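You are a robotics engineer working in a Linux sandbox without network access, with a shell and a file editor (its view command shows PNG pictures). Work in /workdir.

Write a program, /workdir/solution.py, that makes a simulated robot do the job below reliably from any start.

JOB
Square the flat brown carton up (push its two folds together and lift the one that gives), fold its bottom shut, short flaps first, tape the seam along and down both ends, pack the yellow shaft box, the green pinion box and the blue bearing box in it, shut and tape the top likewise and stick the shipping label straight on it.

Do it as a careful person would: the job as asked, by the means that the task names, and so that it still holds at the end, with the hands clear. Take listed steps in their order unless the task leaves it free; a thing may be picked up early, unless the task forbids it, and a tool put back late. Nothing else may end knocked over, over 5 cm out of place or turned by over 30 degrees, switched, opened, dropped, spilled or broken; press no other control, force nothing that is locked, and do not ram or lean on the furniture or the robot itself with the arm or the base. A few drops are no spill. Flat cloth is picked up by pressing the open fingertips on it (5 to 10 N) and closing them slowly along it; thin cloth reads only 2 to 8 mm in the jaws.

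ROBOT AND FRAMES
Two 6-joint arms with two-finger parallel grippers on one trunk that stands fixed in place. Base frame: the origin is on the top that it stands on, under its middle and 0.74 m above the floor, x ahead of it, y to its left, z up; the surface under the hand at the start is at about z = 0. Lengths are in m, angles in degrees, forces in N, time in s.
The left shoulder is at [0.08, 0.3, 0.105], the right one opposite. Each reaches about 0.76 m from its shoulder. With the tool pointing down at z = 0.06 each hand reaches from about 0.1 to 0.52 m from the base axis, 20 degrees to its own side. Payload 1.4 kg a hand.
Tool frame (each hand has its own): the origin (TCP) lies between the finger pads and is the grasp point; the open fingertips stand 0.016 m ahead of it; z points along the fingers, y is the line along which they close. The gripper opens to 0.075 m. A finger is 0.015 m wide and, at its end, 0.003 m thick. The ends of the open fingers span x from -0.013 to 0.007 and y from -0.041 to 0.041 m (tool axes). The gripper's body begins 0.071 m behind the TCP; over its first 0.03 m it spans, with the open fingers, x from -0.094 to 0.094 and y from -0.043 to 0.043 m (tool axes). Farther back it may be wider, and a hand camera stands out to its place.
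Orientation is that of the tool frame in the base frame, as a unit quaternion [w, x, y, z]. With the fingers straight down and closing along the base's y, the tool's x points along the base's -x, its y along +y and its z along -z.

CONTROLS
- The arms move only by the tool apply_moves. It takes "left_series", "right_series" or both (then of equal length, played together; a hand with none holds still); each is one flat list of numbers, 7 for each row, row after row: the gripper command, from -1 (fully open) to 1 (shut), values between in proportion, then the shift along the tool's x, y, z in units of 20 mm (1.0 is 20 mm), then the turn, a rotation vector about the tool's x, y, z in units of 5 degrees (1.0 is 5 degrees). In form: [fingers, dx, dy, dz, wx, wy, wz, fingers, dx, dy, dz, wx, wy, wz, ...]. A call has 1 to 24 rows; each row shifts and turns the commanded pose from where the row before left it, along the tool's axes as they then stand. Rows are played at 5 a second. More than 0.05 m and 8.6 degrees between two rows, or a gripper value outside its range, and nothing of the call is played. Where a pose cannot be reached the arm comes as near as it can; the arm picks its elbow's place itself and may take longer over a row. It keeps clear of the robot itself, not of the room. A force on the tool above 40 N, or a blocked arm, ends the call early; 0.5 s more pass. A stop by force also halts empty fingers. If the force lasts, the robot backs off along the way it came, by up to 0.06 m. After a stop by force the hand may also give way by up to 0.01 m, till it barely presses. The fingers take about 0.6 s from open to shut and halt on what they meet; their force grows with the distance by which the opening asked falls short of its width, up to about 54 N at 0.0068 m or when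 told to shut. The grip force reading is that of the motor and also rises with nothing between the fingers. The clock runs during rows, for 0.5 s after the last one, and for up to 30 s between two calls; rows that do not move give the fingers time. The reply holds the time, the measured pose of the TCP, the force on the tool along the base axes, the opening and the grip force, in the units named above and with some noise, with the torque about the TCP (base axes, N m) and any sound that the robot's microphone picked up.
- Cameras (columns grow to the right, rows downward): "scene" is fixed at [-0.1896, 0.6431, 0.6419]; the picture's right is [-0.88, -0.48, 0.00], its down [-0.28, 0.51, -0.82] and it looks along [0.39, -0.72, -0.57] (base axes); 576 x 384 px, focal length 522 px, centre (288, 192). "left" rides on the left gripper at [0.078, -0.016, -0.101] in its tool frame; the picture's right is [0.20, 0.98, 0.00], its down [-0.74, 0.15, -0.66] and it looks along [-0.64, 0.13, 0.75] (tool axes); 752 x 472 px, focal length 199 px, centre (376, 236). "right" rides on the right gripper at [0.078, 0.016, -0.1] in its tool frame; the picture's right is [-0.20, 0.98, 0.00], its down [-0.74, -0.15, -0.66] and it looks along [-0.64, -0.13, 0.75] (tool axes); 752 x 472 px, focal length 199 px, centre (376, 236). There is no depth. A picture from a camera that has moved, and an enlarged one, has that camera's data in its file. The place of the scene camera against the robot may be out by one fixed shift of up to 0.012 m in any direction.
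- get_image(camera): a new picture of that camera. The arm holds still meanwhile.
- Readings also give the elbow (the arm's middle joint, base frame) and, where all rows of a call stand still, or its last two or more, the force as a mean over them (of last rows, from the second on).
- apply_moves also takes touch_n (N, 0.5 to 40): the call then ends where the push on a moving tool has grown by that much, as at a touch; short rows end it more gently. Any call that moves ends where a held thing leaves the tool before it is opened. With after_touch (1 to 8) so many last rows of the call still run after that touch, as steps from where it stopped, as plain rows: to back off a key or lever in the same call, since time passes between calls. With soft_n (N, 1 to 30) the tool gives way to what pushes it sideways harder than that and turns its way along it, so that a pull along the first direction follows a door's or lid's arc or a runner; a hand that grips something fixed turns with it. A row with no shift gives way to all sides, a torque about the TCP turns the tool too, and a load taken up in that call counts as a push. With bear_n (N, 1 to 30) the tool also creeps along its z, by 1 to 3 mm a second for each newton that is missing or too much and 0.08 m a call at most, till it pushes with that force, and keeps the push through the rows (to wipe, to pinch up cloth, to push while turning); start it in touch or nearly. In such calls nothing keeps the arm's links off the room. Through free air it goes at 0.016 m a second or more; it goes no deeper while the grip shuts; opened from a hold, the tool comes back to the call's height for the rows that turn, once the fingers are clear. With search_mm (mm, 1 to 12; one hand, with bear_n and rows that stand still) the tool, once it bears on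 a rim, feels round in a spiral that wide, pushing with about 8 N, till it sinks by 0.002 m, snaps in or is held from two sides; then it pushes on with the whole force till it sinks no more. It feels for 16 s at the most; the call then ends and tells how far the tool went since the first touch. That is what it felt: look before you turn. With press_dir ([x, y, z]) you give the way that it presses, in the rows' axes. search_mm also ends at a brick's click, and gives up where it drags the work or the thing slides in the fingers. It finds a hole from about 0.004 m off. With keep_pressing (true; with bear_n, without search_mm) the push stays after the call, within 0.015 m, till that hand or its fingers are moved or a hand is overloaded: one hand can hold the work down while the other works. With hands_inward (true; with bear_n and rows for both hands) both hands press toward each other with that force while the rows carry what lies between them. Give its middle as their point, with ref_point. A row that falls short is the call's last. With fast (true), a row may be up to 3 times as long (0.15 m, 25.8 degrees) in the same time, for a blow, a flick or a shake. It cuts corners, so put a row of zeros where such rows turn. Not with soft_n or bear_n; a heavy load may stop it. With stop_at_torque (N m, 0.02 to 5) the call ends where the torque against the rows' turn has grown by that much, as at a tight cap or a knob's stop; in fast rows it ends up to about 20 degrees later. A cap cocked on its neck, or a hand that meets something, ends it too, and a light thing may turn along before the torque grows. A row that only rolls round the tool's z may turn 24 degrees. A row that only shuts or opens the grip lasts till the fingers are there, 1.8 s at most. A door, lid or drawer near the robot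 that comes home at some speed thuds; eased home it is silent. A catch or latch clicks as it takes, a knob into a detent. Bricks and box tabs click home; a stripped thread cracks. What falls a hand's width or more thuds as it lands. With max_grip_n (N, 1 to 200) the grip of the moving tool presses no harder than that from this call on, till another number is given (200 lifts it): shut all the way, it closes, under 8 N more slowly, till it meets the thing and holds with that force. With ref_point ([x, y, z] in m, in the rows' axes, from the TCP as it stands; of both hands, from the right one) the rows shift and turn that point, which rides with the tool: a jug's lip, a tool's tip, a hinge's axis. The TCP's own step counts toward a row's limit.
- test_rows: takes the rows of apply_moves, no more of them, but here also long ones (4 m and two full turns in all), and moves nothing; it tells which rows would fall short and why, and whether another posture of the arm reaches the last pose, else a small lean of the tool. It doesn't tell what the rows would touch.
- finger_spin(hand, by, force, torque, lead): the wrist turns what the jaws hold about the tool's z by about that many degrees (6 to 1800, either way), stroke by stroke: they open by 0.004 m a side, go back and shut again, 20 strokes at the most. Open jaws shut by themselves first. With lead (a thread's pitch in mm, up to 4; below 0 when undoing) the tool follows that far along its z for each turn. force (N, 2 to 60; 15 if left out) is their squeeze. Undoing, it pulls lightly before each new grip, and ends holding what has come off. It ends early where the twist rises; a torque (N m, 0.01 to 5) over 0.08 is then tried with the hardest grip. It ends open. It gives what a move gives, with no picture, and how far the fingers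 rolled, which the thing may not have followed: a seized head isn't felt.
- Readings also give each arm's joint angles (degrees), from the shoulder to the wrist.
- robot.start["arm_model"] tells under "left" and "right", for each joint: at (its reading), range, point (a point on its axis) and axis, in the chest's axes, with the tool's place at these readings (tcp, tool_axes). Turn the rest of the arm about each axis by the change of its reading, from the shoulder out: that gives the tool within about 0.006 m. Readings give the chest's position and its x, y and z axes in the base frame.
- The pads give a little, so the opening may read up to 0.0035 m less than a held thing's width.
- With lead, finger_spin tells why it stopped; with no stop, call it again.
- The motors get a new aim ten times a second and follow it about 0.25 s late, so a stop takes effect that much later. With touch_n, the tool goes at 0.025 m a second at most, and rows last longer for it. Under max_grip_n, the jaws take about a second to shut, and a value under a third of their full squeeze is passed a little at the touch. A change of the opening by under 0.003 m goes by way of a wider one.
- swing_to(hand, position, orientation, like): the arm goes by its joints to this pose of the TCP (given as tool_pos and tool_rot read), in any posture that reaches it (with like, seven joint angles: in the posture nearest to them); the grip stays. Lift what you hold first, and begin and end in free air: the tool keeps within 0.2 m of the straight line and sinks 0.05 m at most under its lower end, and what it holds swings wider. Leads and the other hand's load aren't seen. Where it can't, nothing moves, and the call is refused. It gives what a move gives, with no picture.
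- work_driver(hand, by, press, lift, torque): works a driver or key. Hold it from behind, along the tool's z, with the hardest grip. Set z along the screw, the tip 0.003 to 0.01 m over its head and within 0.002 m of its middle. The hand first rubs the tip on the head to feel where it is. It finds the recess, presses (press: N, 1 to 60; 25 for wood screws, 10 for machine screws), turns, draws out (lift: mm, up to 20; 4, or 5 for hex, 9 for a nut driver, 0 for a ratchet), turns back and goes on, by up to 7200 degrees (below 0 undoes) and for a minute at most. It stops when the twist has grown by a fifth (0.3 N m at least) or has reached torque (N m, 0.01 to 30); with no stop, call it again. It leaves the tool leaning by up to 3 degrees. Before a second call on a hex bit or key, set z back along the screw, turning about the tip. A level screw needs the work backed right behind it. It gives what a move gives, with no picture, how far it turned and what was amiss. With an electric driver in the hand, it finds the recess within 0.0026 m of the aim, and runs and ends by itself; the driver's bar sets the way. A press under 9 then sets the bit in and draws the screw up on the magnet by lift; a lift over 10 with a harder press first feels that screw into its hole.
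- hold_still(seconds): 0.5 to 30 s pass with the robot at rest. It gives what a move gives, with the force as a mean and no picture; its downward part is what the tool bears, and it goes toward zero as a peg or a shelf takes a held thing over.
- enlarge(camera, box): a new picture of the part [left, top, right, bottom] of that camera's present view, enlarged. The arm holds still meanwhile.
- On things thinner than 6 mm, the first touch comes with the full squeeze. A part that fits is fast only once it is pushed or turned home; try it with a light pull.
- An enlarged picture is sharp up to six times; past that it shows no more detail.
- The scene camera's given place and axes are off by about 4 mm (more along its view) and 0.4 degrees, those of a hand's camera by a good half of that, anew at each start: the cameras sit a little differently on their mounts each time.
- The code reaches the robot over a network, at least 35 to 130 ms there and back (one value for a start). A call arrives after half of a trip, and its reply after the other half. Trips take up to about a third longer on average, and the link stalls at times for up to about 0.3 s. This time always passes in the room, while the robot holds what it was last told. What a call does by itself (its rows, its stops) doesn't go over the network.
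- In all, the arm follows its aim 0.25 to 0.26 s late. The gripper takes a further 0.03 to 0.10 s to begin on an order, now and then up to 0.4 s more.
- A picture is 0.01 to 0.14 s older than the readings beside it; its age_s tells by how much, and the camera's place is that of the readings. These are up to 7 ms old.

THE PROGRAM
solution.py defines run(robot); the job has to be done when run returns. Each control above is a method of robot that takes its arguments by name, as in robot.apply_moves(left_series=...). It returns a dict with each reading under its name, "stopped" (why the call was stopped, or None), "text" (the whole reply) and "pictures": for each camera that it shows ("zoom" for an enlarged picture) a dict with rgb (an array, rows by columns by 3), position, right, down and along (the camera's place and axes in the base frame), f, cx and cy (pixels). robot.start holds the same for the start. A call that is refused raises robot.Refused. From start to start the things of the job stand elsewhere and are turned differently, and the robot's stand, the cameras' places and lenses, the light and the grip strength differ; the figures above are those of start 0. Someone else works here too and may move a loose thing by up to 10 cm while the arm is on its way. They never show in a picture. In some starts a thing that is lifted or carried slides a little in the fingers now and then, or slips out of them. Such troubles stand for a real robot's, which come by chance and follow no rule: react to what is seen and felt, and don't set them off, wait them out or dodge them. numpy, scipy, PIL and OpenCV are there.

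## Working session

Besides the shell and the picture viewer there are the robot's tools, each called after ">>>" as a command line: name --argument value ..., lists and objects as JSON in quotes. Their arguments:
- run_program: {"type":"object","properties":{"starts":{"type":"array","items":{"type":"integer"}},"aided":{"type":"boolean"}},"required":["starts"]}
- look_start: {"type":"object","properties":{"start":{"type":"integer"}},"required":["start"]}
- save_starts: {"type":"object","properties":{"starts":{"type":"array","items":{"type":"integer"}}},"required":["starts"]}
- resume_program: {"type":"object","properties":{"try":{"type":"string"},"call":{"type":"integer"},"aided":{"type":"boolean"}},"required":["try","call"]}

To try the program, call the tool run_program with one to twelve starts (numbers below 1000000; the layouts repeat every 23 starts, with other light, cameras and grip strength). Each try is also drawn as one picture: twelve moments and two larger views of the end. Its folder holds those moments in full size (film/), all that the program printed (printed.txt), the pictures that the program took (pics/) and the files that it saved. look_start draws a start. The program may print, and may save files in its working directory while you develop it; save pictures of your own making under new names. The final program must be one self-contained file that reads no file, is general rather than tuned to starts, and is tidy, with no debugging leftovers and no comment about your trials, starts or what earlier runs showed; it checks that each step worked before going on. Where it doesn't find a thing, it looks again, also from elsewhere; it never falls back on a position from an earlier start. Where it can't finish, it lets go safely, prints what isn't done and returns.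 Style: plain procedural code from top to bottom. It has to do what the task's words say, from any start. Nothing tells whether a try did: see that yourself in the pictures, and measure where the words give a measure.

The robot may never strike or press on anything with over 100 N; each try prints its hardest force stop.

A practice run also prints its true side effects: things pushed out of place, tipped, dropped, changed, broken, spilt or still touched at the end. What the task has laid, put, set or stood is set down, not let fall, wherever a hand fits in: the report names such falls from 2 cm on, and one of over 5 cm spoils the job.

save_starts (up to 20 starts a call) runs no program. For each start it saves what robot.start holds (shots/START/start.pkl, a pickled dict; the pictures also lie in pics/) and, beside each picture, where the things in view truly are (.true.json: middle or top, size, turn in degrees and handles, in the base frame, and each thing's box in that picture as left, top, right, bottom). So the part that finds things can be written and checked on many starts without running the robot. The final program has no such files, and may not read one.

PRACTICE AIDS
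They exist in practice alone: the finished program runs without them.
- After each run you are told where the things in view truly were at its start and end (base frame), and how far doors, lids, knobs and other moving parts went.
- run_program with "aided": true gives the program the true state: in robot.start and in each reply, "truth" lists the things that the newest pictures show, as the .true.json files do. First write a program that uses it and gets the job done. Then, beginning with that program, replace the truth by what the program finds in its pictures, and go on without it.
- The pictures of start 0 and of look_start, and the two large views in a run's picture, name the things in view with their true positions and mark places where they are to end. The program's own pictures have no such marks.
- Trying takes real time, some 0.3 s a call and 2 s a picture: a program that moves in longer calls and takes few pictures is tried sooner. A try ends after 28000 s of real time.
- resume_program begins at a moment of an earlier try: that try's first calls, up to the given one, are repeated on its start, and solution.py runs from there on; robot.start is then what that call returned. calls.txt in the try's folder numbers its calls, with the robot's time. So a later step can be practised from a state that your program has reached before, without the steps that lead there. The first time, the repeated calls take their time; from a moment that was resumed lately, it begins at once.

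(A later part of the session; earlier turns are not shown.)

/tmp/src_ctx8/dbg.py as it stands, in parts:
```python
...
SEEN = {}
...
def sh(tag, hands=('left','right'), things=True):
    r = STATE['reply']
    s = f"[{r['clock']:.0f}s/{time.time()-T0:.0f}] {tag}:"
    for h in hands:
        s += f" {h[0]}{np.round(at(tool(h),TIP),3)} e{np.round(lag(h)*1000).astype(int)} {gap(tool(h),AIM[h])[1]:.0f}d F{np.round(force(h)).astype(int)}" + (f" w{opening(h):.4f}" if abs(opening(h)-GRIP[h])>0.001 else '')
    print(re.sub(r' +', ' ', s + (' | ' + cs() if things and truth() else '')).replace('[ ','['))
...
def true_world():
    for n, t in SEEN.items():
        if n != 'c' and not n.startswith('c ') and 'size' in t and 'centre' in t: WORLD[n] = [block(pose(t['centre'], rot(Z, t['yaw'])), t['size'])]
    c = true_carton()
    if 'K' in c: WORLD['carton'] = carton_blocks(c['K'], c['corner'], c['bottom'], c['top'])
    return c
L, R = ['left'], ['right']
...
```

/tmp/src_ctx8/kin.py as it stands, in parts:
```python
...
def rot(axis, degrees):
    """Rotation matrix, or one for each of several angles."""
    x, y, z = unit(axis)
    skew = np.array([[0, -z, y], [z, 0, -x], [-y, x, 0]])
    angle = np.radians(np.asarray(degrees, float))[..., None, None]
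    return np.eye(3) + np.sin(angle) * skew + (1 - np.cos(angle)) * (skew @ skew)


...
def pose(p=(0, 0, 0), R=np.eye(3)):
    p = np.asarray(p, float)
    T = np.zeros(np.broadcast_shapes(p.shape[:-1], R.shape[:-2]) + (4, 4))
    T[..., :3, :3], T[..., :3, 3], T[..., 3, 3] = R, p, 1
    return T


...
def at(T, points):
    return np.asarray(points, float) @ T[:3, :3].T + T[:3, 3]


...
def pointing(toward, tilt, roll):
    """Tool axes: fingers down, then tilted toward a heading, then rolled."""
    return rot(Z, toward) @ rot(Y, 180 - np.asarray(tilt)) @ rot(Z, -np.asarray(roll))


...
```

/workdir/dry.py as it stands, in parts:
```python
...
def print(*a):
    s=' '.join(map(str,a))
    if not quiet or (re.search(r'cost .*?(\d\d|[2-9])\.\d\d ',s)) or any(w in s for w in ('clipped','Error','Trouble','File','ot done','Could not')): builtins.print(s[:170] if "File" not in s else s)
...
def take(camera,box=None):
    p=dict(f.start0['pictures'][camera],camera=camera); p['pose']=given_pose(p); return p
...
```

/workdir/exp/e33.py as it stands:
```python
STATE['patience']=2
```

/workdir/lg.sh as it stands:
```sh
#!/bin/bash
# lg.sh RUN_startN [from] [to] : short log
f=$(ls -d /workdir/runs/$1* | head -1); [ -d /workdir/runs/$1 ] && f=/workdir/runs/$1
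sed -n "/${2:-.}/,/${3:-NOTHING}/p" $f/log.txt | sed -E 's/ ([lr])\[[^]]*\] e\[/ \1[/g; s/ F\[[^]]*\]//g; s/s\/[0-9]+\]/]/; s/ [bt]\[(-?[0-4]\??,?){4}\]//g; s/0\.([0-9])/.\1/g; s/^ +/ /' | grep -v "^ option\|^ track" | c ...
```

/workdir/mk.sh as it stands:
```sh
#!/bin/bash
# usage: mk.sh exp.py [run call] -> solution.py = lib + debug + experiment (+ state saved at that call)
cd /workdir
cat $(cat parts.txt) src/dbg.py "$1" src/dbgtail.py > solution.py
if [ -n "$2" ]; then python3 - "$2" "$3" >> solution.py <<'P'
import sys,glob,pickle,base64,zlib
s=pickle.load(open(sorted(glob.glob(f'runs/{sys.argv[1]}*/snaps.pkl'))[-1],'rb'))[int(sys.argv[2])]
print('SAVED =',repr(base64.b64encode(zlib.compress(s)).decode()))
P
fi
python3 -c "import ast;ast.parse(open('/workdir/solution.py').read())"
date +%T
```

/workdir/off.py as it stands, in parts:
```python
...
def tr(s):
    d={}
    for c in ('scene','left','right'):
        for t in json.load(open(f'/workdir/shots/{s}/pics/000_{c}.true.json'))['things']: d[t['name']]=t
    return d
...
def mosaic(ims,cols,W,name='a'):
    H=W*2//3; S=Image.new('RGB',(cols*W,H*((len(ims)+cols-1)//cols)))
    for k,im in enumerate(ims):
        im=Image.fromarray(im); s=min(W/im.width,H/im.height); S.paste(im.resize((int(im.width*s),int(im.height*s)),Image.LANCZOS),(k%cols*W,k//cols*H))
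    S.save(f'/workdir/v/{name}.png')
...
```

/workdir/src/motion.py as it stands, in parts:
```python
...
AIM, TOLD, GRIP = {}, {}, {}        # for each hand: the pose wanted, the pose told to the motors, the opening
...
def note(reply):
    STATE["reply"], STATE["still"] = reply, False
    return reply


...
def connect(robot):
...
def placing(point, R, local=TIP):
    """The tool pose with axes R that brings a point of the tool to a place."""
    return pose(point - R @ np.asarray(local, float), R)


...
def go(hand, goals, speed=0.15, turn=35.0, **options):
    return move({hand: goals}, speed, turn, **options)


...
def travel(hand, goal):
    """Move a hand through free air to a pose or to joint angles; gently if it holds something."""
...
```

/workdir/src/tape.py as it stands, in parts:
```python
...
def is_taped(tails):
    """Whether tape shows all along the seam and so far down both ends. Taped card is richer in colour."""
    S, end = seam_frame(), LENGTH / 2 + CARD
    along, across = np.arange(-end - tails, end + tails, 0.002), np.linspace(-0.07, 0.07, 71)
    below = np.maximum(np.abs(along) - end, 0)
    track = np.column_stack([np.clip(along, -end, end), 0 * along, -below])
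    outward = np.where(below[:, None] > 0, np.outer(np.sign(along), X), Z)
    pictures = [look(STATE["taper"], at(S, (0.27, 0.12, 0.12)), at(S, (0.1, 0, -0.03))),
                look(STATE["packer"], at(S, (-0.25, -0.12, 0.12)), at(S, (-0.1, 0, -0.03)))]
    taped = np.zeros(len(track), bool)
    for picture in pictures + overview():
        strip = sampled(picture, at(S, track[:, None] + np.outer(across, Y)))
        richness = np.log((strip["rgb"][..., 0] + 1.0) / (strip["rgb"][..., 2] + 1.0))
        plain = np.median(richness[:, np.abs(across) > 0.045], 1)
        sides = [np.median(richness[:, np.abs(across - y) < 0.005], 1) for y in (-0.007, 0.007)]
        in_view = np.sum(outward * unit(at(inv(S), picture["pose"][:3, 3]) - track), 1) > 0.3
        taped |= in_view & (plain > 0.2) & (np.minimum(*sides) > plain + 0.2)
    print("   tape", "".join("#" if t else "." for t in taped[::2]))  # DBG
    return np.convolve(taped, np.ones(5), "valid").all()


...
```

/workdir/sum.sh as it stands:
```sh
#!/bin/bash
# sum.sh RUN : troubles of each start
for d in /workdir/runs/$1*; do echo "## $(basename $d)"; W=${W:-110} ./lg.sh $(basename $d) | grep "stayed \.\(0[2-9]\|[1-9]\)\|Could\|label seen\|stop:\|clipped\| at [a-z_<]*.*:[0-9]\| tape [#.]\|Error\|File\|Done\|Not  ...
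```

```bash
cd /workdir && sed -i 's/at(S, (0.27, 0.12, 0.12))/at(S, (0.22, 0.12, 0.06))/' src/tape.py && cat > /tmp/t2.py <<'E'
exec(open('/workdir/off.py').read())
for s in (0,2,12,1):
    print('start',s)
    for n,t in tr(s).items():
        if 'flap' in n or 'wall' in n: continue
        print('  ',n,{k:v for k,v in t.items() if k not in ('name','box','handles')})
E
python3 /tmp/t2.py | cut -c1-220; ls shots | tr '\n' ' '; ls runs | tail -12
```

```text
start 0
   flat brown carton {'centre': [0.122, -0.063, 0.002], 'size': [0.24, 0.101, 0.004], 'yaw': -94.0, 'tilt': 0, 'foot_top_z': [0.0, 0.004]}
   yellow shaft box {'centre': [0.245, 0.159, 0.017], 'size': [0.165, 0.036, 0.034], 'yaw': -124.0, 'tilt': 0, 'foot_top_z': [0.0, 0.034]}
   flat brown carton inside {'top': [0.078, -0.059, 0.089], 'size': [0.228, 0.158], 'yaw': -94.0}
   green pinion box {'centre': [0.118, 0.117, 0.015], 'size': [0.054, 0.054, 0.03], 'yaw': 154.0, 'tilt': 0, 'foot_top_z': [0.0, 0.03]}
   blue bearing box {'centre': [0.033, 0.128, 0.01], 'size': [0.052, 0.052, 0.02], 'yaw': 166.0, 'tilt': 0, 'foot_top_z': [0.0, 0.02]}
   shipping label {'centre': [0.223, -0.472, 0.075], 'size': [0.076, 0.1, 0.0], 'yaw': -99.0, 'tilt': 0, 'foot_top_z': [0.074, 0.076]}
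   label feeder {'centre': [0.256, -0.477, 0.038], 'size': [0.12, 0.118, 0.075], 'yaw': -99.0, 'tilt': 0, 'foot_top_z': [0.0, 0.075]}
   red tape gun {'centre': [0.067, -0.528, 0.029], 'size': [0.307, 0.125, 0.058], 'yaw': 86.0, 'tilt': 0, 'foot_top_z': [0.0, 0.058]}
   leaflet {'centre': [0.387, -0.154, 0.133], 'size': [0.42, 0.193, 0.265], 'yaw': -94.0, 'tilt': 0, 'foot_top_z': [0.0, 0.265]}
start 2
   yellow shaft box {'centre': [0.253, 0.248, 0.017], 'size': [0.165, 0.036, 0.034], 'yaw': -156.0, 'tilt': 0, 'foot_top_z': [0.0, 0.034]}
   flat brown carton inside {'top': [0.114, -0.049, 0.089], 'size': [0.228, 0.158], 'yaw': -111.0}
   green pinion box {'centre': [0.158, 0.142, 0.015], 'size': [0.054, 0.054, 0.03], 'yaw': 144.0, 'tilt': 0, 'foot_top_z': [0.0, 0.03]}
   blue bearing box {'centre': [0.04, 0.132, 0.01], 'size': [0.052, 0.052, 0.02], 'yaw': -79.0, 'tilt': 0, 'foot_top_z': [0.0, 0.02]}
   shipping label {'centre': [0.323, -0.422, 0.075], 'size': [0.076, 0.1, 0.0], 'yaw': -115.0, 'tilt': 0, 'foot_top_z': [0.074, 0.076]}
   label feeder {'centre': [0.353, -0.436, 0.038], 'size': [0.12, 0.118, 0.075], 'yaw': -115.0, 'tilt': 0, 'foot_top_z': [0.0, 0.075]}
   red tape gun {'centre': [0.159, -0.549, 0.029], 'size': [0.307, 0.125, 0.058], 'yaw': 83.0, 'tilt': 0, 'foot_top_z': [0.0, 0.058]}
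   leaflet {'centre': [0.419, -0.103, 0.133], 'size': [0.42, 0.193, 0.265], 'yaw': -104.0, 'tilt': 0, 'foot_top_z': [0.0, 0.265]}
start 12
   yellow shaft box {'centre': [0.287, 0.074, 0.017], 'size': [0.165, 0.036, 0.034], 'yaw': 4.0, 'tilt': 0, 'foot_top_z': [0.0, 0.034]}
   flat brown carton inside {'top': [0.167, -0.148, 0.089], 'size': [0.228, 0.158], 'yaw': -107.0}
   green pinion box {'centre': [0.115, 0.106, 0.015], 'size': [0.054, 0.054, 0.03], 'yaw': -97.0, 'tilt': 0, 'foot_top_z': [0.0, 0.03]}
   blue bearing box {'centre': [0.237, 0.246, 0.01], 'size': [0.052, 0.052, 0.02], 'yaw': -160.0, 'tilt': 0, 'foot_top_z': [0.0, 0.02]}
   shipping label {'centre': [0.309, -0.507, 0.075], 'size': [0.076, 0.1, 0.0], 'yaw': -126.0, 'tilt': 0, 'foot_top_z': [0.074, 0.076]}
   leaflet {'centre': [0.478, -0.202, 0.133], 'size': [0.42, 0.193, 0.265], 'yaw': -87.0, 'tilt': 0, 'foot_top_z': [0.0, 0.265]}
   label feeder {'centre': [0.336, -0.526, 0.038], 'size': [0.12, 0.118, 0.075], 'yaw': -126.0, 'tilt': 0, 'foot_top_z': [0.0, 0.075]}
   red tape gun {'centre': [0.131, -0.615, 0.029], 'size': [0.307, 0.125, 0.058], 'yaw': 103.0, 'tilt': 0, 'foot_top_z': [0.0, 0.058]}
start 1
   flat brown carton {'centre': [0.185, 0.155, 0.002], 'size': [0.24, 0.101, 0.004], 'yaw': 90.0, 'tilt': 0, 'foot_top_z': [0.0, 0.004]}
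   yellow shaft box {'centre': [0.191, -0.235, 0.017], 'size': [0.165, 0.036, 0.034], 'yaw': -6.0, 'tilt': 0, 'foot_top_z': [0.0, 0.034]}
   flat brown carton inside {'top': [0.23, 0.155, 0.089], 'size': [0.228, 0.158], 'yaw': 90.0}
   green pinion box {'centre': [0.192, -0.072, 0.015], 'size': [0.054, 0.054, 0.03], 'yaw': 5.0, 'tilt': 0, 'foot_top_z': [0.0, 0.03]}
   blue bearing box {'centre': [0.334, -0.095, 0.01], 'size': [0.052, 0.052, 0.02], 'yaw': -155.0, 'tilt': 0, 'foot_top_z': [0.0, 0.02]}
   shipping label {'centre': [0.042, 0.55, 0.075], 'size': [0.076, 0.1, 0.0], 'yaw': 90.0, 'tilt': 0, 'foot_top_z': [0.074, 0.076]}
   red tape gun {'centre': [0.23, 0.636, 0.029], 'size': [0.307, 0.125, 0.058], 'yaw': -82.0, 'tilt': 0, 'foot_top_z': [0.0, 0.058]}
0 1 10 11 12 13 14 15 16 17 18 19 2 20 21 22 3 4 5 6 7 8 9 062_start13
062_start17
062_start4
062_start8
063_start4
064_start1
064_start17
064_start3
064_start5
064_start6
064_start8
065_start5
```

```bash
cd /workdir && cat > /tmp/t3.py <<'E'
exec(open('/workdir/off.py').read())
ims=[np.array(Image.open(f'/workdir/shots/{s}/pics/000_scene.png').convert('RGB')) for s in (0,2,12,1)]
mosaic(ims,2,576)
E
python3 /tmp/t3.py
```

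```text
(no output)
```

View /workdir/v/a.png

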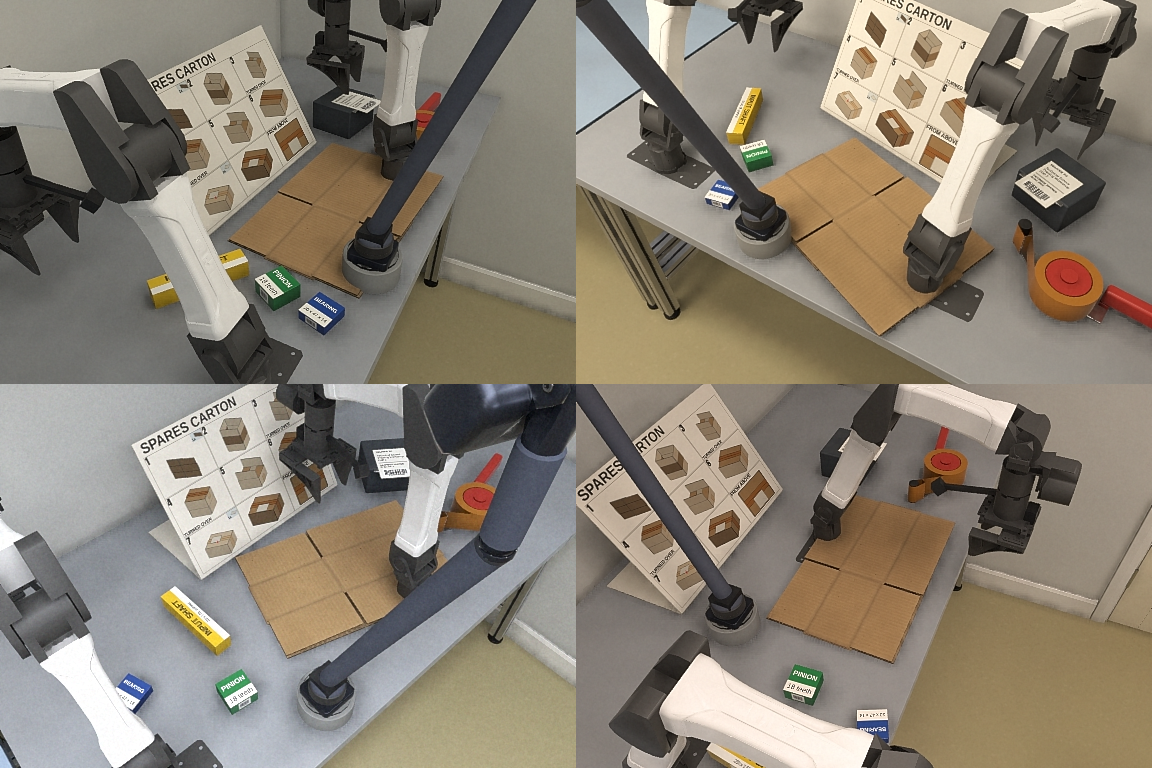

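```bash
cd /workdir && cat > exp/e37.py <<'E'
def run(robot):
    connect(robot); note(robot.start); true_world()
    t=SEEN['leaflet']; L=pose(t['centre'],rot(Z,t['yaw']+90)); L[2,3]=0   # x away from the robot
    h='left'; GRIP[h]=0.0
    front=lambda z,d=0: at(L,(-0.0965+z*0.505+d,0.15,z))
    R=pointing(-35,35,0)
    travel(h,placing(front(0.06,-0.05),R)); sh('before',[h],False)
    for d in (-0.01,0.0,0.01,0.02,0.03):
        print(go(h,placing(front(0.06,d),R),0.03)); sh(f'd{d}',[h],False); take('scene'); print(SEEN['leaflet'])
    go(h,placing(front(0.06,-0.05),R))
E
./mk.sh exp/e37.py
```

```text
06:25:23
```

>>> run_program --starts '[0]' --aided true

```text
start 0: the program ran to its end; ended at 11 s after 12 calls; force stops 0; side effects: none; picture: runs/066_start0/film.png
truly, at the start (base frame, m): flat brown carton middle [0.122, -0.063, 0.002], turned -94.0 degrees; yellow shaft box middle [0.245, 0.159, 0.017], turned -124.0 degrees; flat brown carton inside top [0.078, -0.059, 0.089], turned -94.0 degrees; green pinion box middle [0.118, 0.117, 0.015], turned 154.0 degrees; blue bearing box middle [0.033, 0.128, 0.01], turned 166.0 degrees; shipping label middle [0.223, -0.472, 0.075], turned -99.0 degrees; label feeder middle [0.256, -0.477, 0.038], turned -99.0 degrees; red tape gun middle [0.067, -0.528, 0.029], turned 86.0 degrees; flat brown carton right top flap middle [0.196, -0.274, 0.005], turned to -0.0 degrees (shut 90.0, open 0.0); flat brown carton back top flap middle [0.203, -0.239, 0.012], turned to 0.0 degrees (shut 90.0, open 0.0); flat brown carton right wall middle [0.107, -0.267, 0.005], turned to 2.0 degrees (shut 90.0, open 0.0); flat brown carton back wall middle [0.109, -0.232, 0.012], turned to 178.0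 degrees (shut 90.0, open 0.0); flat brown carton back bottom flap middle [0.016, -0.225, 0.012], turned to 0.0 degrees (shut 90.0, open 0.0); leaflet middle [0.387, -0.154, 0.133], turned -94.0 degrees; flat brown carton left top flap middle [0.215, -0.035, 0.009], turned to 0.0 degrees (shut 90.0, open 0.0); flat brown carton front top flap middle [0.216, -0.07, 0.002], turned to 0.0 degrees (shut 90.0, open 0.0)
truly, at the end (base frame, m): flat brown carton middle [0.122, -0.063, 0.002], turned -94.0 degrees; yellow shaft box middle [0.245, 0.159, 0.017], turned -124.0 degrees; flat brown carton inside top [0.078, -0.059, 0.089], turned -94.0 degrees; green pinion box middle [0.118, 0.117, 0.015], turned 154.0 degrees; blue bearing box middle [0.033, 0.128, 0.01], turned 166.0 degrees; shipping label middle [0.223, -0.472, 0.075], turned -99.0 degrees; flat brown carton left top flap middle [0.215, -0.035, 0.009], turned to 0.0 degrees (shut 90.0, open 0.0); label feeder middle [0.256, -0.477, 0.038], turned -99.0 degrees; flat brown carton front top flap middle [0.216, -0.07, 0.002], turned to 0.0 degrees (shut 90.0, open 0.0); flat brown carton left wall middle [0.125, -0.028, 0.009], turned to 2.0 degrees (shut 90.0, open 0.0); leaflet middle [0.397, -0.156, 0.133], turned -96.0 degrees; red tape gun middle [0.067, -0.528, 0.029], turned 86.0 degrees; flat brown carton right top flap middle [0.196, -0.274, 0.005], turned to -0.0 degrees (shut 90.0, open 0.0); flat brown carton left bottom flap middle [0.035, -0.021, 0.009], turned to 0.0 degrees (shut 90.0, open 0.0); flat brown carton front bottom flap middle [0.029, -0.056, 0.002], turned to 0.0 degrees (shut 90.0, open 0.0); flat brown carton back top flap middle [0.203, -0.239, 0.012], turned to 0.0 degrees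 (shut 90.0, open 0.0)
truly, parts that move: flat brown carton right top flap turns from 90 (shut) to 0 (open) degrees: -0 at the start, -0 to -0 on the way, -0 at the end; flat brown carton back top flap turns from 90 (shut) to 0 (open) degrees: 0 at the start, 0 to 0 on the way, 0 at the end; flat brown carton right wall turns from 90 (shut) to 0 (open) degrees: 2 at the start, 2 to 2 on the way, 2 at the end; flat brown carton back wall turns from 90 (shut) to 0 (open) degrees: 178 at the start, 178 to 178 on the way, 178 at the end; flat brown carton back bottom flap turns from 90 (shut) to 0 (open) degrees: 0 at the start, 0 to 0 on the way, 0 at the end; flat brown carton left top flap turns from 90 (shut) to 0 (open) degrees: 0 at the start, 0 to 0 on the way, 0 at the end; flat brown carton front top flap turns from 90 (shut) to 0 (open) degrees: 0 at the start, 0 to 0 on the way, 0 at the end; flat brown carton left wall turns from 90 (shut) to 0 (open) degrees: 2 at the start, 2 to 2 on the way, 2 at the end
```

```bash
cd /workdir && cut -c1-200 runs/066_start0/log.txt
```

```text
[4s/4] before: l[0.283 0.004 0.061] e[2 0 1] 0d F[0 1 2]
None
[6s/5] d-0.01: l[0.32 0.003 0.059] e[-1 2 -1] 0d F[-2 2 0]
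{'name': 'leaflet', 'centre': [0.387, -0.154, 0.133], 'size': [0.42, 0.193, 0.265], 'yaw': -94.0, 'tilt': 0, 'foot_top_z': [0.0, 0.265]}
None
[7s/8] d0.0: l[0.329 0.002 0.059] e[-2 2 -1] 0d F[-1 0 -1]
{'name': 'leaflet', 'centre': [0.387, -0.154, 0.133], 'size': [0.42, 0.193, 0.265], 'yaw': -94.0, 'tilt': 0, 'foot_top_z': [0.0, 0.265]}
None
[8s/10] d0.01: l[0.339 0.001 0.058] e[-3 1 -2] 0d F[-4 3 0]
{'name': 'leaflet', 'centre': [0.387, -0.154, 0.133], 'size': [0.42, 0.193, 0.265], 'yaw': -94.0, 'tilt': 0, 'foot_top_z': [0.0, 0.265]}
None
[9s/12] d0.02: l[0.347 -0. 0.06 ] e[-5 1 0] 0d F[-4 4 -1]
{'name': 'leaflet', 'centre': [0.389, -0.155, 0.133], 'size': [0.42, 0.193, 0.265], 'yaw': -94.0, 'tilt': 0, 'foot_top_z': [0.0, 0.265]}
None
[10s/15] d0.03: l[0.358 -0.001 0.061] e[-3 0 1] 0d F[-1 0 0]
{'name': 'leaflet', 'centre': [0.397, -0.156, 0.133], 'size': [0.42, 0.193, 0.265], 'yaw': -96.0, 'tilt': 0, 'foot_top_z': [0.0, 0.265]}
== call 12: end
```

```bash
cd /workdir && ./mk.sh exp/e33.py && python3 dry.py 7 -q | tail -5
```

```text
06:27:10
   pair 2173 1327 cost 3.45 0.34 room 0.024
7 clock 689 calls 334 cpu 14
```

>>> run_program --starts '[7,9,10,11,14,15]' --aided true

```text
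start 7: the program ran to its end; ended at 848 s after 562 calls; force stops 0; side effects: none; picture: runs/067_start7/film.png
truly, at the start (base frame, m): flat brown carton middle [0.235, 0.205, 0.002], turned 90.0 degrees; yellow shaft box middle [0.212, -0.026, 0.017], turned -76.0 degrees; flat brown carton inside top [0.28, 0.205, 0.089], turned 90.0 degrees; green pinion box middle [0.277, -0.183, 0.015], turned 127.0 degrees; blue bearing box middle [0.177, -0.158, 0.01], turned -85.0 degrees; shipping label middle [0.092, 0.6, 0.075], turned 90.0 degrees; flat brown carton back bottom flap middle [0.329, 0.375, 0.012], turned to 0.0 degrees (shut 90.0, open 0.0); flat brown carton front bottom flap middle [0.329, 0.205, 0.002], turned to 0.0 degrees (shut 90.0, open 0.0); flat brown carton left bottom flap middle [0.325, 0.17, 0.009], turned to 0.0 degrees (shut 90.0, open 0.0); flat brown carton back wall middle [0.235, 0.375, 0.012], turned to 178.0 degrees (shut 90.0, open 0.0); flat brown carton left wall middle [0.235, 0.17, 0.009], turned to 2.0 degrees (shut 90.0, open 0.0); flat brown carton back top flap middle [0.141, 0.375, 0.012], turned to 0.0 degrees (shut 90.0, open 0.0); flat brown carton front top flap middle [0.141, 0.205, 0.002], turned to 0.0 degrees (shut 90.0, open 0.0); flat brown carton left top flap middle [0.145, 0.17, 0.009], turned to 0.0 degrees (shut 90.0, open 0.0); red tape gun middle [0.28, 0.686, 0.029], turned -82.0 degrees
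truly, at the end (base frame, m): flat brown carton middle [0.284, -0.079, 0.052], turned -155.0 degrees; yellow shaft box middle [0.254, 0.056, 0.024], turned -155.0 degrees; green pinion box middle [0.332, 0.002, 0.022], turned 115.0 degrees; blue bearing box middle [0.329, -0.205, 0.01], turned -93.0 degrees; shipping label middle [0.092, 0.6, 0.075], turned 90.0 degrees; flat brown carton front top flap middle [0.284, -0.079, 0.146], turned to -0.3 degrees (shut 90.0, open 0.0); flat brown carton right top flap middle [0.137, -0.051, 0.142], turned to 1.2 degrees (shut 90.0, open 0.0); flat brown carton right wall middle [0.136, -0.052, 0.052], turned to 89.3 degrees (shut 90.0, open 0.0); flat brown carton right bottom flap middle [0.175, -0.033, 0.006], turned to 89.9 degrees (shut 90.0, open 0.0); flat brown carton left top flap middle [0.357, 0.05, 0.142], turned to -0.0 degrees (shut 90.0, open 0.0); flat brown carton left bottom flap middle [0.318, 0.032, 0.006], turned to 89.9 degrees (shut 90.0, open 0.0); flat brown carton back top flap middle [0.209, 0.078, 0.146], turned to -0.5 degrees (shut 90.0, open 0.0); flat brown carton left wall middle [0.357, 0.05, 0.052], turned to 89.3 degrees (shut 90.0, open 0.0); flat brown carton back bottom flap middle [0.227, 0.039, 0.002], turned to 90.0 degrees (shut 90.0, open 0.0); flat brown carton back wall middle [0.209, 0.078, 0.052], turned to 90.7 degrees (shut 90.0, open 0.0)
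truly, parts that move: flat brown carton back bottom flap turns from 90 (shut) to 0 (open) degrees: 0 at the start, -0.1 to 90.3 on the way, 90 at the end; flat brown carton front bottom flap turns from 90 (shut) to 0 (open) degrees: 0 at the start, 0 to 90.3 on the way, 90.2 at the end; flat brown carton left bottom flap turns from 90 (shut) to 0 (open) degrees: 0 at the start, 0 to 147.7 on the way, 89.9 at the end; flat brown carton back wall turns from 90 (shut) to 0 (open) degrees: 178 at the start, 45 to 178 on the way, 90.7 at the end; flat brown carton left wall turns from 90 (shut) to 0 (open) degrees: 2 at the start, 2 to 135 on the way, 89.3 at the end; flat brown carton back top flap turns from 90 (shut) to 0 (open) degrees: 0 at the start, -1.3 to 1.5 on the way, -0.5 at the end; flat brown carton front top flap turns from 90 (shut) to 0 (open) degrees: 0 at the start, -1.6 to 4.4 on the way, -0.3 at the end; flat brown carton left top flap turns from 90 (shut) to 0 (open) degrees: 0 at the start, 0 to 1.8 on the way, -0 at the end

start 9: the program ran to its end; ended at 820 s after 518 calls; force stops 2, the hardest at 51 N; side effects: none; picture: runs/067_start9/film.png
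truly, at the start (base frame, m): flat brown carton middle [0.235, 0.205, 0.002], turned 90.0 degrees; yellow shaft box middle [0.38, -0.093, 0.017], turned 98.0 degrees; flat brown carton inside top [0.28, 0.205, 0.089], turned 90.0 degrees; green pinion box middle [0.285, -0.07, 0.015], turned 102.0 degrees; blue bearing box middle [0.175, 0.026, 0.01], turned 40.0 degrees; shipping label middle [0.092, 0.6, 0.075], turned 90.0 degrees; flat brown carton back bottom flap middle [0.329, 0.375, 0.012], turned to 0.0 degrees (shut 90.0, open 0.0); flat brown carton front bottom flap middle [0.329, 0.205, 0.002], turned to 0.0 degrees (shut 90.0, open 0.0); flat brown carton left bottom flap middle [0.325, 0.17, 0.009], turned to 0.0 degrees (shut 90.0, open 0.0); flat brown carton back wall middle [0.235, 0.375, 0.012], turned to 178.0 degrees (shut 90.0, open 0.0); flat brown carton left wall middle [0.235, 0.17, 0.009], turned to 2.0 degrees (shut 90.0, open 0.0); flat brown carton back top flap middle [0.141, 0.375, 0.012], turned to 0.0 degrees (shut 90.0, open 0.0); flat brown carton front top flap middle [0.141, 0.205, 0.002], turned to 0.0 degrees (shut 90.0, open 0.0); flat brown carton left top flap middle [0.145, 0.17, 0.009], turned to 0.0 degrees (shut 90.0, open 0.0); red tape gun middle [0.28, 0.686, 0.029], turned -82.0 degrees
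truly, at the end (base frame, m): flat brown carton middle [0.284, 0.079, 0.137], turned -161.0 degrees; yellow shaft box middle [0.261, -0.371, 0.017], turned 0.0 degrees; green pinion box middle [0.245, -0.238, 0.027], turned -93.0 degrees; blue bearing box middle [0.243, -0.194, 0.01], turned 13.0 degrees; shipping label middle [0.092, 0.6, 0.075], turned 90.0 degrees; flat brown carton front bottom flap middle [0.284, 0.078, 0.23], turned to 1.5 degrees (shut 90.0, open 0.0); flat brown carton back bottom flap middle [0.225, -0.083, 0.23], turned to 0.6 degrees (shut 90.0, open 0.0); flat brown carton left bottom flap middle [0.37, 0.036, 0.226], turned to -0.4 degrees (shut 90.0, open 0.0); flat brown carton right bottom flap middle [0.139, -0.04, 0.226], turned to 0.6 degrees (shut 90.0, open 0.0); flat brown carton back wall middle [0.225, -0.083, 0.137], turned to 129.4 degrees (shut 90.0, open 0.0); flat brown carton left wall middle [0.37, 0.036, 0.137], turned to 50.6 degrees (shut 90.0, open 0.0); flat brown carton right wall middle [0.139, -0.04, 0.137], turned to 50.6 degrees (shut 90.0, open 0.0); flat brown carton front top flap middle [0.284, 0.079, 0.043], turned to 0.0 degrees (shut 90.0, open 0.0); flat brown carton back top flap middle [0.225, -0.083, 0.043], turned to 0.4 degrees (shut 90.0, open 0.0); flat brown carton left top flap middle [0.369, 0.036, 0.047], turned to 0.6 degrees (shut 90.0, open 0.0)
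truly, parts that move: flat brown carton back bottom flap turns from 90 (shut) to 0 (open) degrees: 0 at the start, -1.8 to 1.5 on the way, 0.6 at the end; flat brown carton front bottom flap turns from 90 (shut) to 0 (open) degrees: 0 at the start, -0.2 to 1.6 on the way, 1.5 at the end; flat brown carton left bottom flap turns from 90 (shut) to 0 (open) degrees: 0 at the start, -0.4 to 5 on the way, -0.4 at the end; flat brown carton back wall turns from 90 (shut) to 0 (open) degrees: 178 at the start, 45 to 178 on the way, 129.4 at the end; flat brown carton left wall turns from 90 (shut) to 0 (open) degrees: 2 at the start, 2 to 135 on the way, 50.6 at the end; flat brown carton back top flap turns from 90 (shut) to 0 (open) degrees: 0 at the start, -0.6 to 0.6 on the way, 0.4 at the end; flat brown carton front top flap turns from 90 (shut) to 0 (open) degrees: 0 at the start, -1.1 to 5.9 on the way, 0 at the end; flat brown carton left top flap turns from 90 (shut) to 0 (open) degrees: 0 at the start, 0 to 1.9 on the way, 0.6 at the end

start 10: the program ran to its end; ended at 828 s after 477 calls; force stops 0; side effects: spares carton back top is still touched; spares carton front top is still touched; spares gun is still touched; picture: runs/067_start10/film.png
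truly, at the start (base frame, m): flat brown carton middle [0.235, 0.155, 0.002], turned 90.0 degrees; yellow shaft box middle [0.13, -0.134, 0.017], turned -11.0 degrees; flat brown carton inside top [0.28, 0.155, 0.089], turned 90.0 degrees; green pinion box middle [0.375, -0.13, 0.015], turned 85.0 degrees; blue bearing box middle [0.262, -0.043, 0.01], turned -55.0 degrees; shipping label middle [0.092, 0.55, 0.075], turned 90.0 degrees; flat brown carton back bottom flap middle [0.329, 0.325, 0.012], turned to 0.0 degrees (shut 90.0, open 0.0); flat brown carton front bottom flap middle [0.329, 0.155, 0.002], turned to 0.0 degrees (shut 90.0, open 0.0); flat brown carton back wall middle [0.235, 0.325, 0.012], turned to 178.0 degrees (shut 90.0, open 0.0); flat brown carton left bottom flap middle [0.325, 0.12, 0.009], turned to 0.0 degrees (shut 90.0, open 0.0); flat brown carton left wall middle [0.235, 0.12, 0.009], turned to 2.0 degrees (shut 90.0, open 0.0); flat brown carton back top flap middle [0.141, 0.325, 0.012], turned to 0.0 degrees (shut 90.0, open 0.0); flat brown carton front top flap middle [0.141, 0.155, 0.002], turned to 0.0 degrees (shut 90.0, open 0.0); flat brown carton left top flap middle [0.145, 0.12, 0.009], turned to 0.0 degrees (shut 90.0, open 0.0); red tape gun middle [0.28, 0.636, 0.029], turned -82.0 degrees; label feeder middle [0.059, 0.55, 0.038], turned 90.0 degrees
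truly, at the end (base frame, m): flat brown carton middle [0.3, -0.073, 0.052], turned -154.0 degrees; yellow shaft box middle [0.267, 0.059, 0.024], turned 26.0 degrees; green pinion box middle [0.35, 0.011, 0.022], turned 116.0 degrees; shipping label middle [0.092, 0.55, 0.075], turned 90.0 degrees; flat brown carton left top flap middle [0.334, 0.04, 0.1], turned to 89.0 degrees (shut 90.0, open 0.0); red tape gun middle [0.119, -0.066, 0.188], turned -178.0 degrees; flat brown carton front top flap middle [0.283, -0.037, 0.119], turned to 68.6 degrees (shut 90.0, open 0.0); flat brown carton back top flap middle [0.244, 0.046, 0.113], turned to 76.4 degrees (shut 90.0, open 0.0); flat brown carton left wall middle [0.373, 0.058, 0.052], turned to 90.2 degrees (shut 90.0, open 0.0); flat brown carton left bottom flap middle [0.334, 0.04, 0.005], turned to 89.7 degrees (shut 90.0, open 0.0); flat brown carton right top flap middle [0.192, -0.029, 0.098], turned to 91.0 degrees (shut 90.0, open 0.0); flat brown carton back wall middle [0.225, 0.083, 0.052], turned to 89.8 degrees (shut 90.0, open 0.0); flat brown carton back bottom flap middle [0.244, 0.045, 0.002], turned to 90.0 degrees (shut 90.0, open 0.0); flat brown carton right wall middle [0.153, -0.048, 0.052], turned to 90.2 degrees (shut 90.0, open 0.0); flat brown carton right bottom flap middle [0.192, -0.029, 0.005], turned to 89.7 degrees (shut 90.0, open 0.0); leaflet middle [-0.159, 0.19, 0.133], turned 90.0 degrees
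truly, parts that move: flat brown carton back bottom flap turns from 90 (shut) to 0 (open) degrees: 0 at the start, 0 to 90.3 on the way, 90 at the end; flat brown carton front bottom flap turns from 90 (shut) to 0 (open) degrees: 0 at the start, 0 to 90.3 on the way, 90 at the end; flat brown carton back wall turns from 90 (shut) to 0 (open) degrees: 178 at the start, 45 to 178 on the way, 89.8 at the end; flat brown carton left bottom flap turns from 90 (shut) to 0 (open) degrees: 0 at the start, 0 to 147.6 on the way, 89.7 at the end; flat brown carton left wall turns from 90 (shut) to 0 (open) degrees: 2 at the start, 2 to 135 on the way, 90.2 at the end; flat brown carton back top flap turns from 90 (shut) to 0 (open) degrees: 0 at the start, -1.2 to 90.3 on the way, 76.4 at the end; flat brown carton front top flap turns from 90 (shut) to 0 (open) degrees: 0 at the start, 0 to 90.3 on the way, 68.6 at the end; flat brown carton left top flap turns from 90 (shut) to 0 (open) degrees: 0 at the start, 0 to 127.2 on the way, 89 at the end

start 11: the program ran to its end; ended at 914 s after 557 calls; force stops 0; side effects: none; picture: runs/067_start11/film.png
truly, at the start (base frame, m): yellow shaft box middle [0.23, -0.067, 0.017], turned 133.0 degrees; flat brown carton inside top [0.23, 0.155, 0.089], turned 90.0 degrees; green pinion box middle [0.283, -0.255, 0.015], turned -67.0 degrees; blue bearing box middle [0.162, -0.211, 0.01], turned 132.0 degrees; shipping label middle [0.042, 0.55, 0.075], turned 90.0 degrees; flat brown carton back bottom flap middle [0.279, 0.325, 0.012], turned to 0.0 degrees (shut 90.0, open 0.0); flat brown carton front bottom flap middle [0.279, 0.155, 0.002], turned to 0.0 degrees (shut 90.0, open 0.0);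 flat brown carton back wall middle [0.185, 0.325, 0.012], turned to 178.0 degrees (shut 90.0, open 0.0); flat brown carton left bottom flap middle [0.275, 0.12, 0.009], turned to 0.0 degrees (shut 90.0, open 0.0); flat brown carton left wall middle [0.185, 0.12, 0.009], turned to 2.0 degrees (shut 90.0, open 0.0); flat brown carton back top flap middle [0.091, 0.325, 0.012], turned to 0.0 degrees (shut 90.0, open 0.0); flat brown carton front top flap middle [0.091, 0.155, 0.002], turned to 0.0 degrees (shut 90.0, open 0.0); flat brown carton left top flap middle [0.095, 0.12, 0.009], turned to 0.0 degrees (shut 90.0, open 0.0); red tape gun middle [0.23, 0.636, 0.029], turned -82.0 degrees
truly, at the end (base frame, m): flat brown carton middle [0.289, -0.079, 0.052], turned -156.0 degrees; shipping label middle [0.266, -0.043, 0.106], turned -65.0 degrees; flat brown carton front top flap middle [0.271, -0.039, 0.103], turned to 89.9 degrees (shut 90.0, open 0.0); flat brown carton left top flap middle [0.324, 0.032, 0.099], turned to 89.7 degrees (shut 90.0, open 0.0); flat brown carton back top flap middle [0.233, 0.039, 0.103], turned to 90.0 degrees (shut 90.0, open 0.0); flat brown carton left wall middle [0.363, 0.05, 0.052], turned to 89.1 degrees (shut 90.0, open 0.0); flat brown carton right top flap middle [0.18, -0.032, 0.099], turned to 89.7 degrees (shut 90.0, open 0.0); flat brown carton back wall middle [0.215, 0.079, 0.052], turned to 90.9 degrees (shut 90.0, open 0.0); flat brown carton back bottom flap middle [0.233, 0.039, 0.002], turned to 90.0 degrees (shut 90.0, open 0.0); flat brown carton right wall middle [0.141, -0.05, 0.052], turned to 89.1 degrees (shut 90.0, open 0.0)
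truly, parts that move: flat brown carton back bottom flap turns from 90 (shut) to 0 (open) degrees: 0 at the start, -1.5 to 90.4 on the way, 90 at the end; flat brown carton front bottom flap turns from 90 (shut) to 0 (open) degrees: 0 at the start, -1.5 to 90.3 on the way, 90 at the end; flat brown carton back wall turns from 90 (shut) to 0 (open) degrees: 178 at the start, 45 to 178 on the way, 90.9 at the end; flat brown carton left bottom flap turns from 90 (shut) to 0 (open) degrees: 0 at the start, 0 to 146.8 on the way, 89.8 at the end; flat brown carton left wall turns from 90 (shut) to 0 (open) degrees: 2 at the start, 2 to 135 on the way, 89.1 at the end; flat brown carton back top flap turns from 90 (shut) to 0 (open) degrees: 0 at the start, -1.4 to 90.3 on the way, 90 at the end; flat brown carton front top flap turns from 90 (shut) to 0 (open) degrees: 0 at the start, -7.8 to 89.9 on the way, 89.9 at the end; flat brown carton left top flap turns from 90 (shut) to 0 (open) degrees: 0 at the start, 0 to 125.5 on the way, 89.7 at the end

start 14: the program ran to its end; ended at 824 s after 502 calls; force stops 0; side effects: none; picture: runs/067_start14/film.png
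truly, at the start (base frame, m): yellow shaft box middle [0.157, -0.061, 0.017], turned -165.0 degrees; flat brown carton inside top [0.23, 0.155, 0.089], turned 90.0 degrees; green pinion box middle [0.156, -0.228, 0.015], turned -81.0 degrees; blue bearing box middle [0.285, -0.07, 0.01], turned 96.0 degrees; shipping label middle [0.042, 0.55, 0.075], turned 90.0 degrees; flat brown carton back bottom flap middle [0.279, 0.325, 0.012], turned to 0.0 degrees (shut 90.0, open 0.0); flat brown carton front bottom flap middle [0.279, 0.155, 0.002], turned to 0.0 degrees (shut 90.0, open 0.0); flat brown carton back wall middle [0.185, 0.325, 0.012], turned to 178.0 degrees (shut 90.0, open 0.0); flat brown carton left bottom flap middle [0.275, 0.12, 0.009], turned to 0.0 degrees (shut 90.0, open 0.0); flat brown carton left wall middle [0.185, 0.12, 0.009], turned to 2.0 degrees (shut 90.0, open 0.0); flat brown carton back top flap middle [0.091, 0.325, 0.012], turned to 0.0 degrees (shut 90.0, open 0.0); flat brown carton front top flap middle [0.091, 0.155, 0.002], turned to 0.0 degrees (shut 90.0, open 0.0); red tape gun middle [0.23, 0.636, 0.029], turned -82.0 degrees; flat brown carton left top flap middle [0.095, 0.12, 0.009], turned to 0.0 degrees (shut 90.0, open 0.0)
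truly, at the end (base frame, m): flat brown carton middle [0.278, -0.079, 0.052], turned -154.0 degrees; shipping label middle [0.239, -0.051, 0.105], turned -62.0 degrees; flat brown carton front top flap middle [0.259, -0.04, 0.103], turned to 90.0 degrees (shut 90.0, open 0.0); flat brown carton left top flap middle [0.31, 0.031, 0.099], turned to 89.8 degrees (shut 90.0, open 0.0); flat brown carton back top flap middle [0.217, 0.036, 0.103], turned to 90.0 degrees (shut 90.0, open 0.0); flat brown carton right top flap middle [0.167, -0.035, 0.099], turned to 89.8 degrees (shut 90.0, open 0.0); flat brown carton left wall middle [0.348, 0.051, 0.052], turned to 88.5 degrees (shut 90.0, open 0.0); flat brown carton back wall middle [0.199, 0.075, 0.052], turned to 91.5 degrees (shut 90.0, open 0.0); flat brown carton right wall middle [0.129, -0.055, 0.052], turned to 88.5 degrees (shut 90.0, open 0.0); flat brown carton back bottom flap middle [0.217, 0.036, 0.002], turned to 90.0 degrees (shut 90.0, open 0.0)
truly, parts that move: flat brown carton back bottom flap turns from 90 (shut) to 0 (open) degrees: 0 at the start, -1.4 to 90.3 on the way, 90 at the end; flat brown carton front bottom flap turns from 90 (shut) to 0 (open) degrees: 0 at the start, -1.4 to 90.3 on the way, 90 at the end; flat brown carton back wall turns from 90 (shut) to 0 (open) degrees: 178 at the start, 45 to 178 on the way, 91.5 at the end; flat brown carton left bottom flap turns from 90 (shut) to 0 (open) degrees: 0 at the start, 0 to 148.9 on the way, 89.8 at the end; flat brown carton left wall turns from 90 (shut) to 0 (open) degrees: 2 at the start, 2 to 135 on the way, 88.5 at the end; flat brown carton back top flap turns from 90 (shut) to 0 (open) degrees: 0 at the start, -1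 to 90.3 on the way, 90 at the end; flat brown carton front top flap turns from 90 (shut) to 0 (open) degrees: 0 at the start, 0 to 90 on the way, 90 at the end; flat brown carton left top flap turns from 90 (shut) to 0 (open) degrees: 0 at the start, 0 to 121.4 on the way, 89.8 at the end

start 15: the program ran to its end; ended at 891 s after 530 calls; force stops 0; side effects: none; picture: runs/067_start15/film.png
truly, at the start (base frame, m): flat brown carton middle [0.235, 0.205, 0.002], turned 90.0 degrees; yellow shaft box middle [0.323, 0.015, 0.017], turned 2.0 degrees; flat brown carton inside top [0.28, 0.205, 0.089], turned 90.0 degrees; green pinion box middle [0.379, -0.182, 0.015], turned -117.0 degrees; blue bearing box middle [0.176, -0.156, 0.01], turned -129.0 degrees; shipping label middle [0.092, 0.6, 0.075], turned 90.0 degrees; flat brown carton back bottom flap middle [0.329, 0.375, 0.012], turned to 0.0 degrees (shut 90.0, open 0.0); flat brown carton front bottom flap middle [0.329, 0.205, 0.002], turned to 0.0 degrees (shut 90.0, open 0.0); flat brown carton left bottom flap middle [0.325, 0.17, 0.009], turned to 0.0 degrees (shut 90.0, open 0.0); flat brown carton back wall middle [0.235, 0.375, 0.012], turned to 178.0 degrees (shut 90.0, open 0.0); flat brown carton left wall middle [0.235, 0.17, 0.009], turned to 2.0 degrees (shut 90.0, open 0.0); flat brown carton back top flap middle [0.141, 0.375, 0.012], turned to 0.0 degrees (shut 90.0, open 0.0); flat brown carton front top flap middle [0.141, 0.205, 0.002], turned to 0.0 degrees (shut 90.0, open 0.0); flat brown carton left top flap middle [0.145, 0.17, 0.009], turned to 0.0 degrees (shut 90.0, open 0.0); red tape gun middle [0.28, 0.686, 0.029], turned -82.0 degrees
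truly, at the end (base frame, m): flat brown carton middle [0.283, -0.081, 0.052], turned -157.0 degrees; shipping label middle [0.257, -0.043, 0.105], turned -66.0 degrees; flat brown carton front top flap middle [0.267, -0.041, 0.103], turned to 89.9 degrees (shut 90.0, open 0.0); flat brown carton left top flap middle [0.32, 0.028, 0.099], turned to 89.7 degrees (shut 90.0, open 0.0); flat brown carton back top flap middle [0.228, 0.037, 0.103], turned to 90.0 degrees (shut 90.0, open 0.0); flat brown carton right top flap middle [0.174, -0.031, 0.098], turned to 91.1 degrees (shut 90.0, open 0.0); flat brown carton left wall middle [0.36, 0.046, 0.052], turned to 88.2 degrees (shut 90.0, open 0.0); flat brown carton back wall middle [0.211, 0.077, 0.052], turned to 91.8 degrees (shut 90.0, open 0.0); flat brown carton right wall middle [0.135, -0.049, 0.052], turned to 88.2 degrees (shut 90.0, open 0.0); flat brown carton back bottom flap middle [0.228, 0.037, 0.002], turned to 90.0 degrees (shut 90.0, open 0.0)
truly, parts that move: flat brown carton back bottom flap turns from 90 (shut) to 0 (open) degrees: 0 at the start, -1.5 to 90.3 on the way, 90 at the end; flat brown carton front bottom flap turns from 90 (shut) to 0 (open) degrees: 0 at the start, -1.5 to 90.3 on the way, 90 at the end; flat brown carton left bottom flap turns from 90 (shut) to 0 (open) degrees: 0 at the start, 0 to 153.6 on the way, 89.7 at the end; flat brown carton back wall turns from 90 (shut) to 0 (open) degrees: 178 at the start, 45 to 178 on the way, 91.8 at the end; flat brown carton left wall turns from 90 (shut) to 0 (open) degrees: 2 at the start, 2 to 135 on the way, 88.2 at the end; flat brown carton back top flap turns from 90 (shut) to 0 (open) degrees: 0 at the start, -1.4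 to 90.3 on the way, 90 at the end; flat brown carton front top flap turns from 90 (shut) to 0 (open) degrees: 0 at the start, 0 to 90 on the way, 89.9 at the end; flat brown carton left top flap turns from 90 (shut) to 0 (open) degrees: 0 at the start, 0 to 126.9 on the way, 89.7 at the end
```

```bash
cd /workdir && ./sum.sh 067
```

```text
## 067_start10
tape #+.#+;2  stop: (right hand): the arm was blocked (hand on something outside);Could not tape the top: the roller has run off the seam.;at tape_seam:1917 with_gun:1884 lay_tape:1856 roll:1826;stop: (left hand): the arm was blocked;2  stop: (right hand): the arm was blocked (hand on something outside);Could not tape the top: the roller has run off the seam.;at tape_seam:1917 with_gun:1884 lay_tape:1856 roll:1826;2  stop: (right hand): the arm was blocked (hand on something outside);Could not tape the top: the roller has run off the seam.;at tape_seam:1917 with_gun:1884 lay_tape:1856 roll:1826;Not done: tape the top, stick the label on;

## 067_start11
TEXT 348 left hand out of reach, approached as far as the arm can: row 3 (row 3: the arm would meet the other;stop: out of reach;TEXT 349 left hand out of reach, approached as far as the arm can: row 1 (row 1: the arm would meet the other;stop: out of reach;TEXT 350 right hand out of reach, approached as far as the arm can: row 1 (row 1: the arm would meet the othe;stop: out of reach;stop: (left hand): the arm was blocked;tape #+........................;TEXT 488 left hand out of reach, approached as far as the arm can: row 3 (row 3: the arm would meet the other;stop: out of reach;stop: (left hand): the arm was blocked;tape #+;tape #+.#+;label seen [103.  40.] [ 78. 102.] .0 7956;Done.;

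## 067_start14
TEXT 225 the right forearm leant on something, up to 8 N;TEXT 227 the right forearm leant on something, up to 9 N;tape #+;clipped right [ .301 -.3    .068] [-12.   1. 118.  77.  30. 120.] -2.2;clipped right [ .301 -.296  .062] [-11.   3. 117.  78.  29. 126.] -7.9;clipped right [ .301 -.293  .055] [ -9.   6. 117.  79.  27. 131.] -13.4;clipped right [ .301 -.293  .044] [ -9.   7. 119.  77.  27. 131.] -13.4;clipped right [ .301 -.293  .032] [ -9.   8. 120.  74.  27. 131.] -13.4;clipped right [ .301 -.293  .02 ] [ -9.   9. 122.  71.  27. 131.] -13.4;tape #+.#+;label seen [87. 43.] [ 77. 101.] .0 7809;Done.;

## 067_start15
Could not stand it bottom up: the carton did not go where it should.;at stand_bottom_up:2032 turn_over:1357 bring:1351;TEXT 451 left hand out of reach, approached as far as the arm can: row 2 (row 2: the arm would meet the other;stop: out of reach;stop: (left hand): the arm was blocked;tape #+.#+;tape #+;label seen [106.  46.] [ 77. 101.] .0 7870;Done.;

## 067_start7
3  stop: (right hand): the arm was blocked (hand on something outside);Could not tape the bottom: the roller has run off the seam.;at tape_seam:1917 with_gun:1884 lay_tape:1856 roll:1826;2  stop: (right hand): the arm was blocked (hand on something outside);Could not tape the bottom: the roller has run off the seam.;at tape_seam:1917 with_gun:1884 lay_tape:1858 roll:1826;tape #+;Could not pack the boxes: the blue bearing box can't be made out.;at pack:1609 move_box:1538 pick_box:1490;Could not pack the boxes: the blue bearing box can't be made out.;at pack:1609 move_box:1538 pick_box:1490;Could not pack the boxes: the blue bearing box can't be made out.;at pack:1609 move_box:1538 pick_box:1490;Not done: pack the boxes, fold the top shut, tape the top, stick the label on;

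## 067_start9
Could not stand it bottom up: the carton did not go where it should.;at stand_bottom_up:2032 turn_over:1357 bring:1351;stop: (right hand): the force on the tool passed its limit at 51 N (the readings are from af;Could not stand it bottom up: the carton did not go where it should.;at stand_bottom_up:2032 turn_over:1357 bring:1351;stop: (left hand): the force on the tool passed its limit at 40 N (the readings are from af;Could not fold the bottom shut: the carton did not go where it should.;at fold_shut:1933 bring:1351;Could not fold the bottom shut: the carton did not go where it should.;at fold_shut:1930 bring:1351;Could not fold the bottom shut: the carton did not go where it should.;at fold_shut:1930 bring:1351;Not done: fold the bottom shut, tape the bottom, stand it upright, pack the boxes, fold the top shut, tape the;
```

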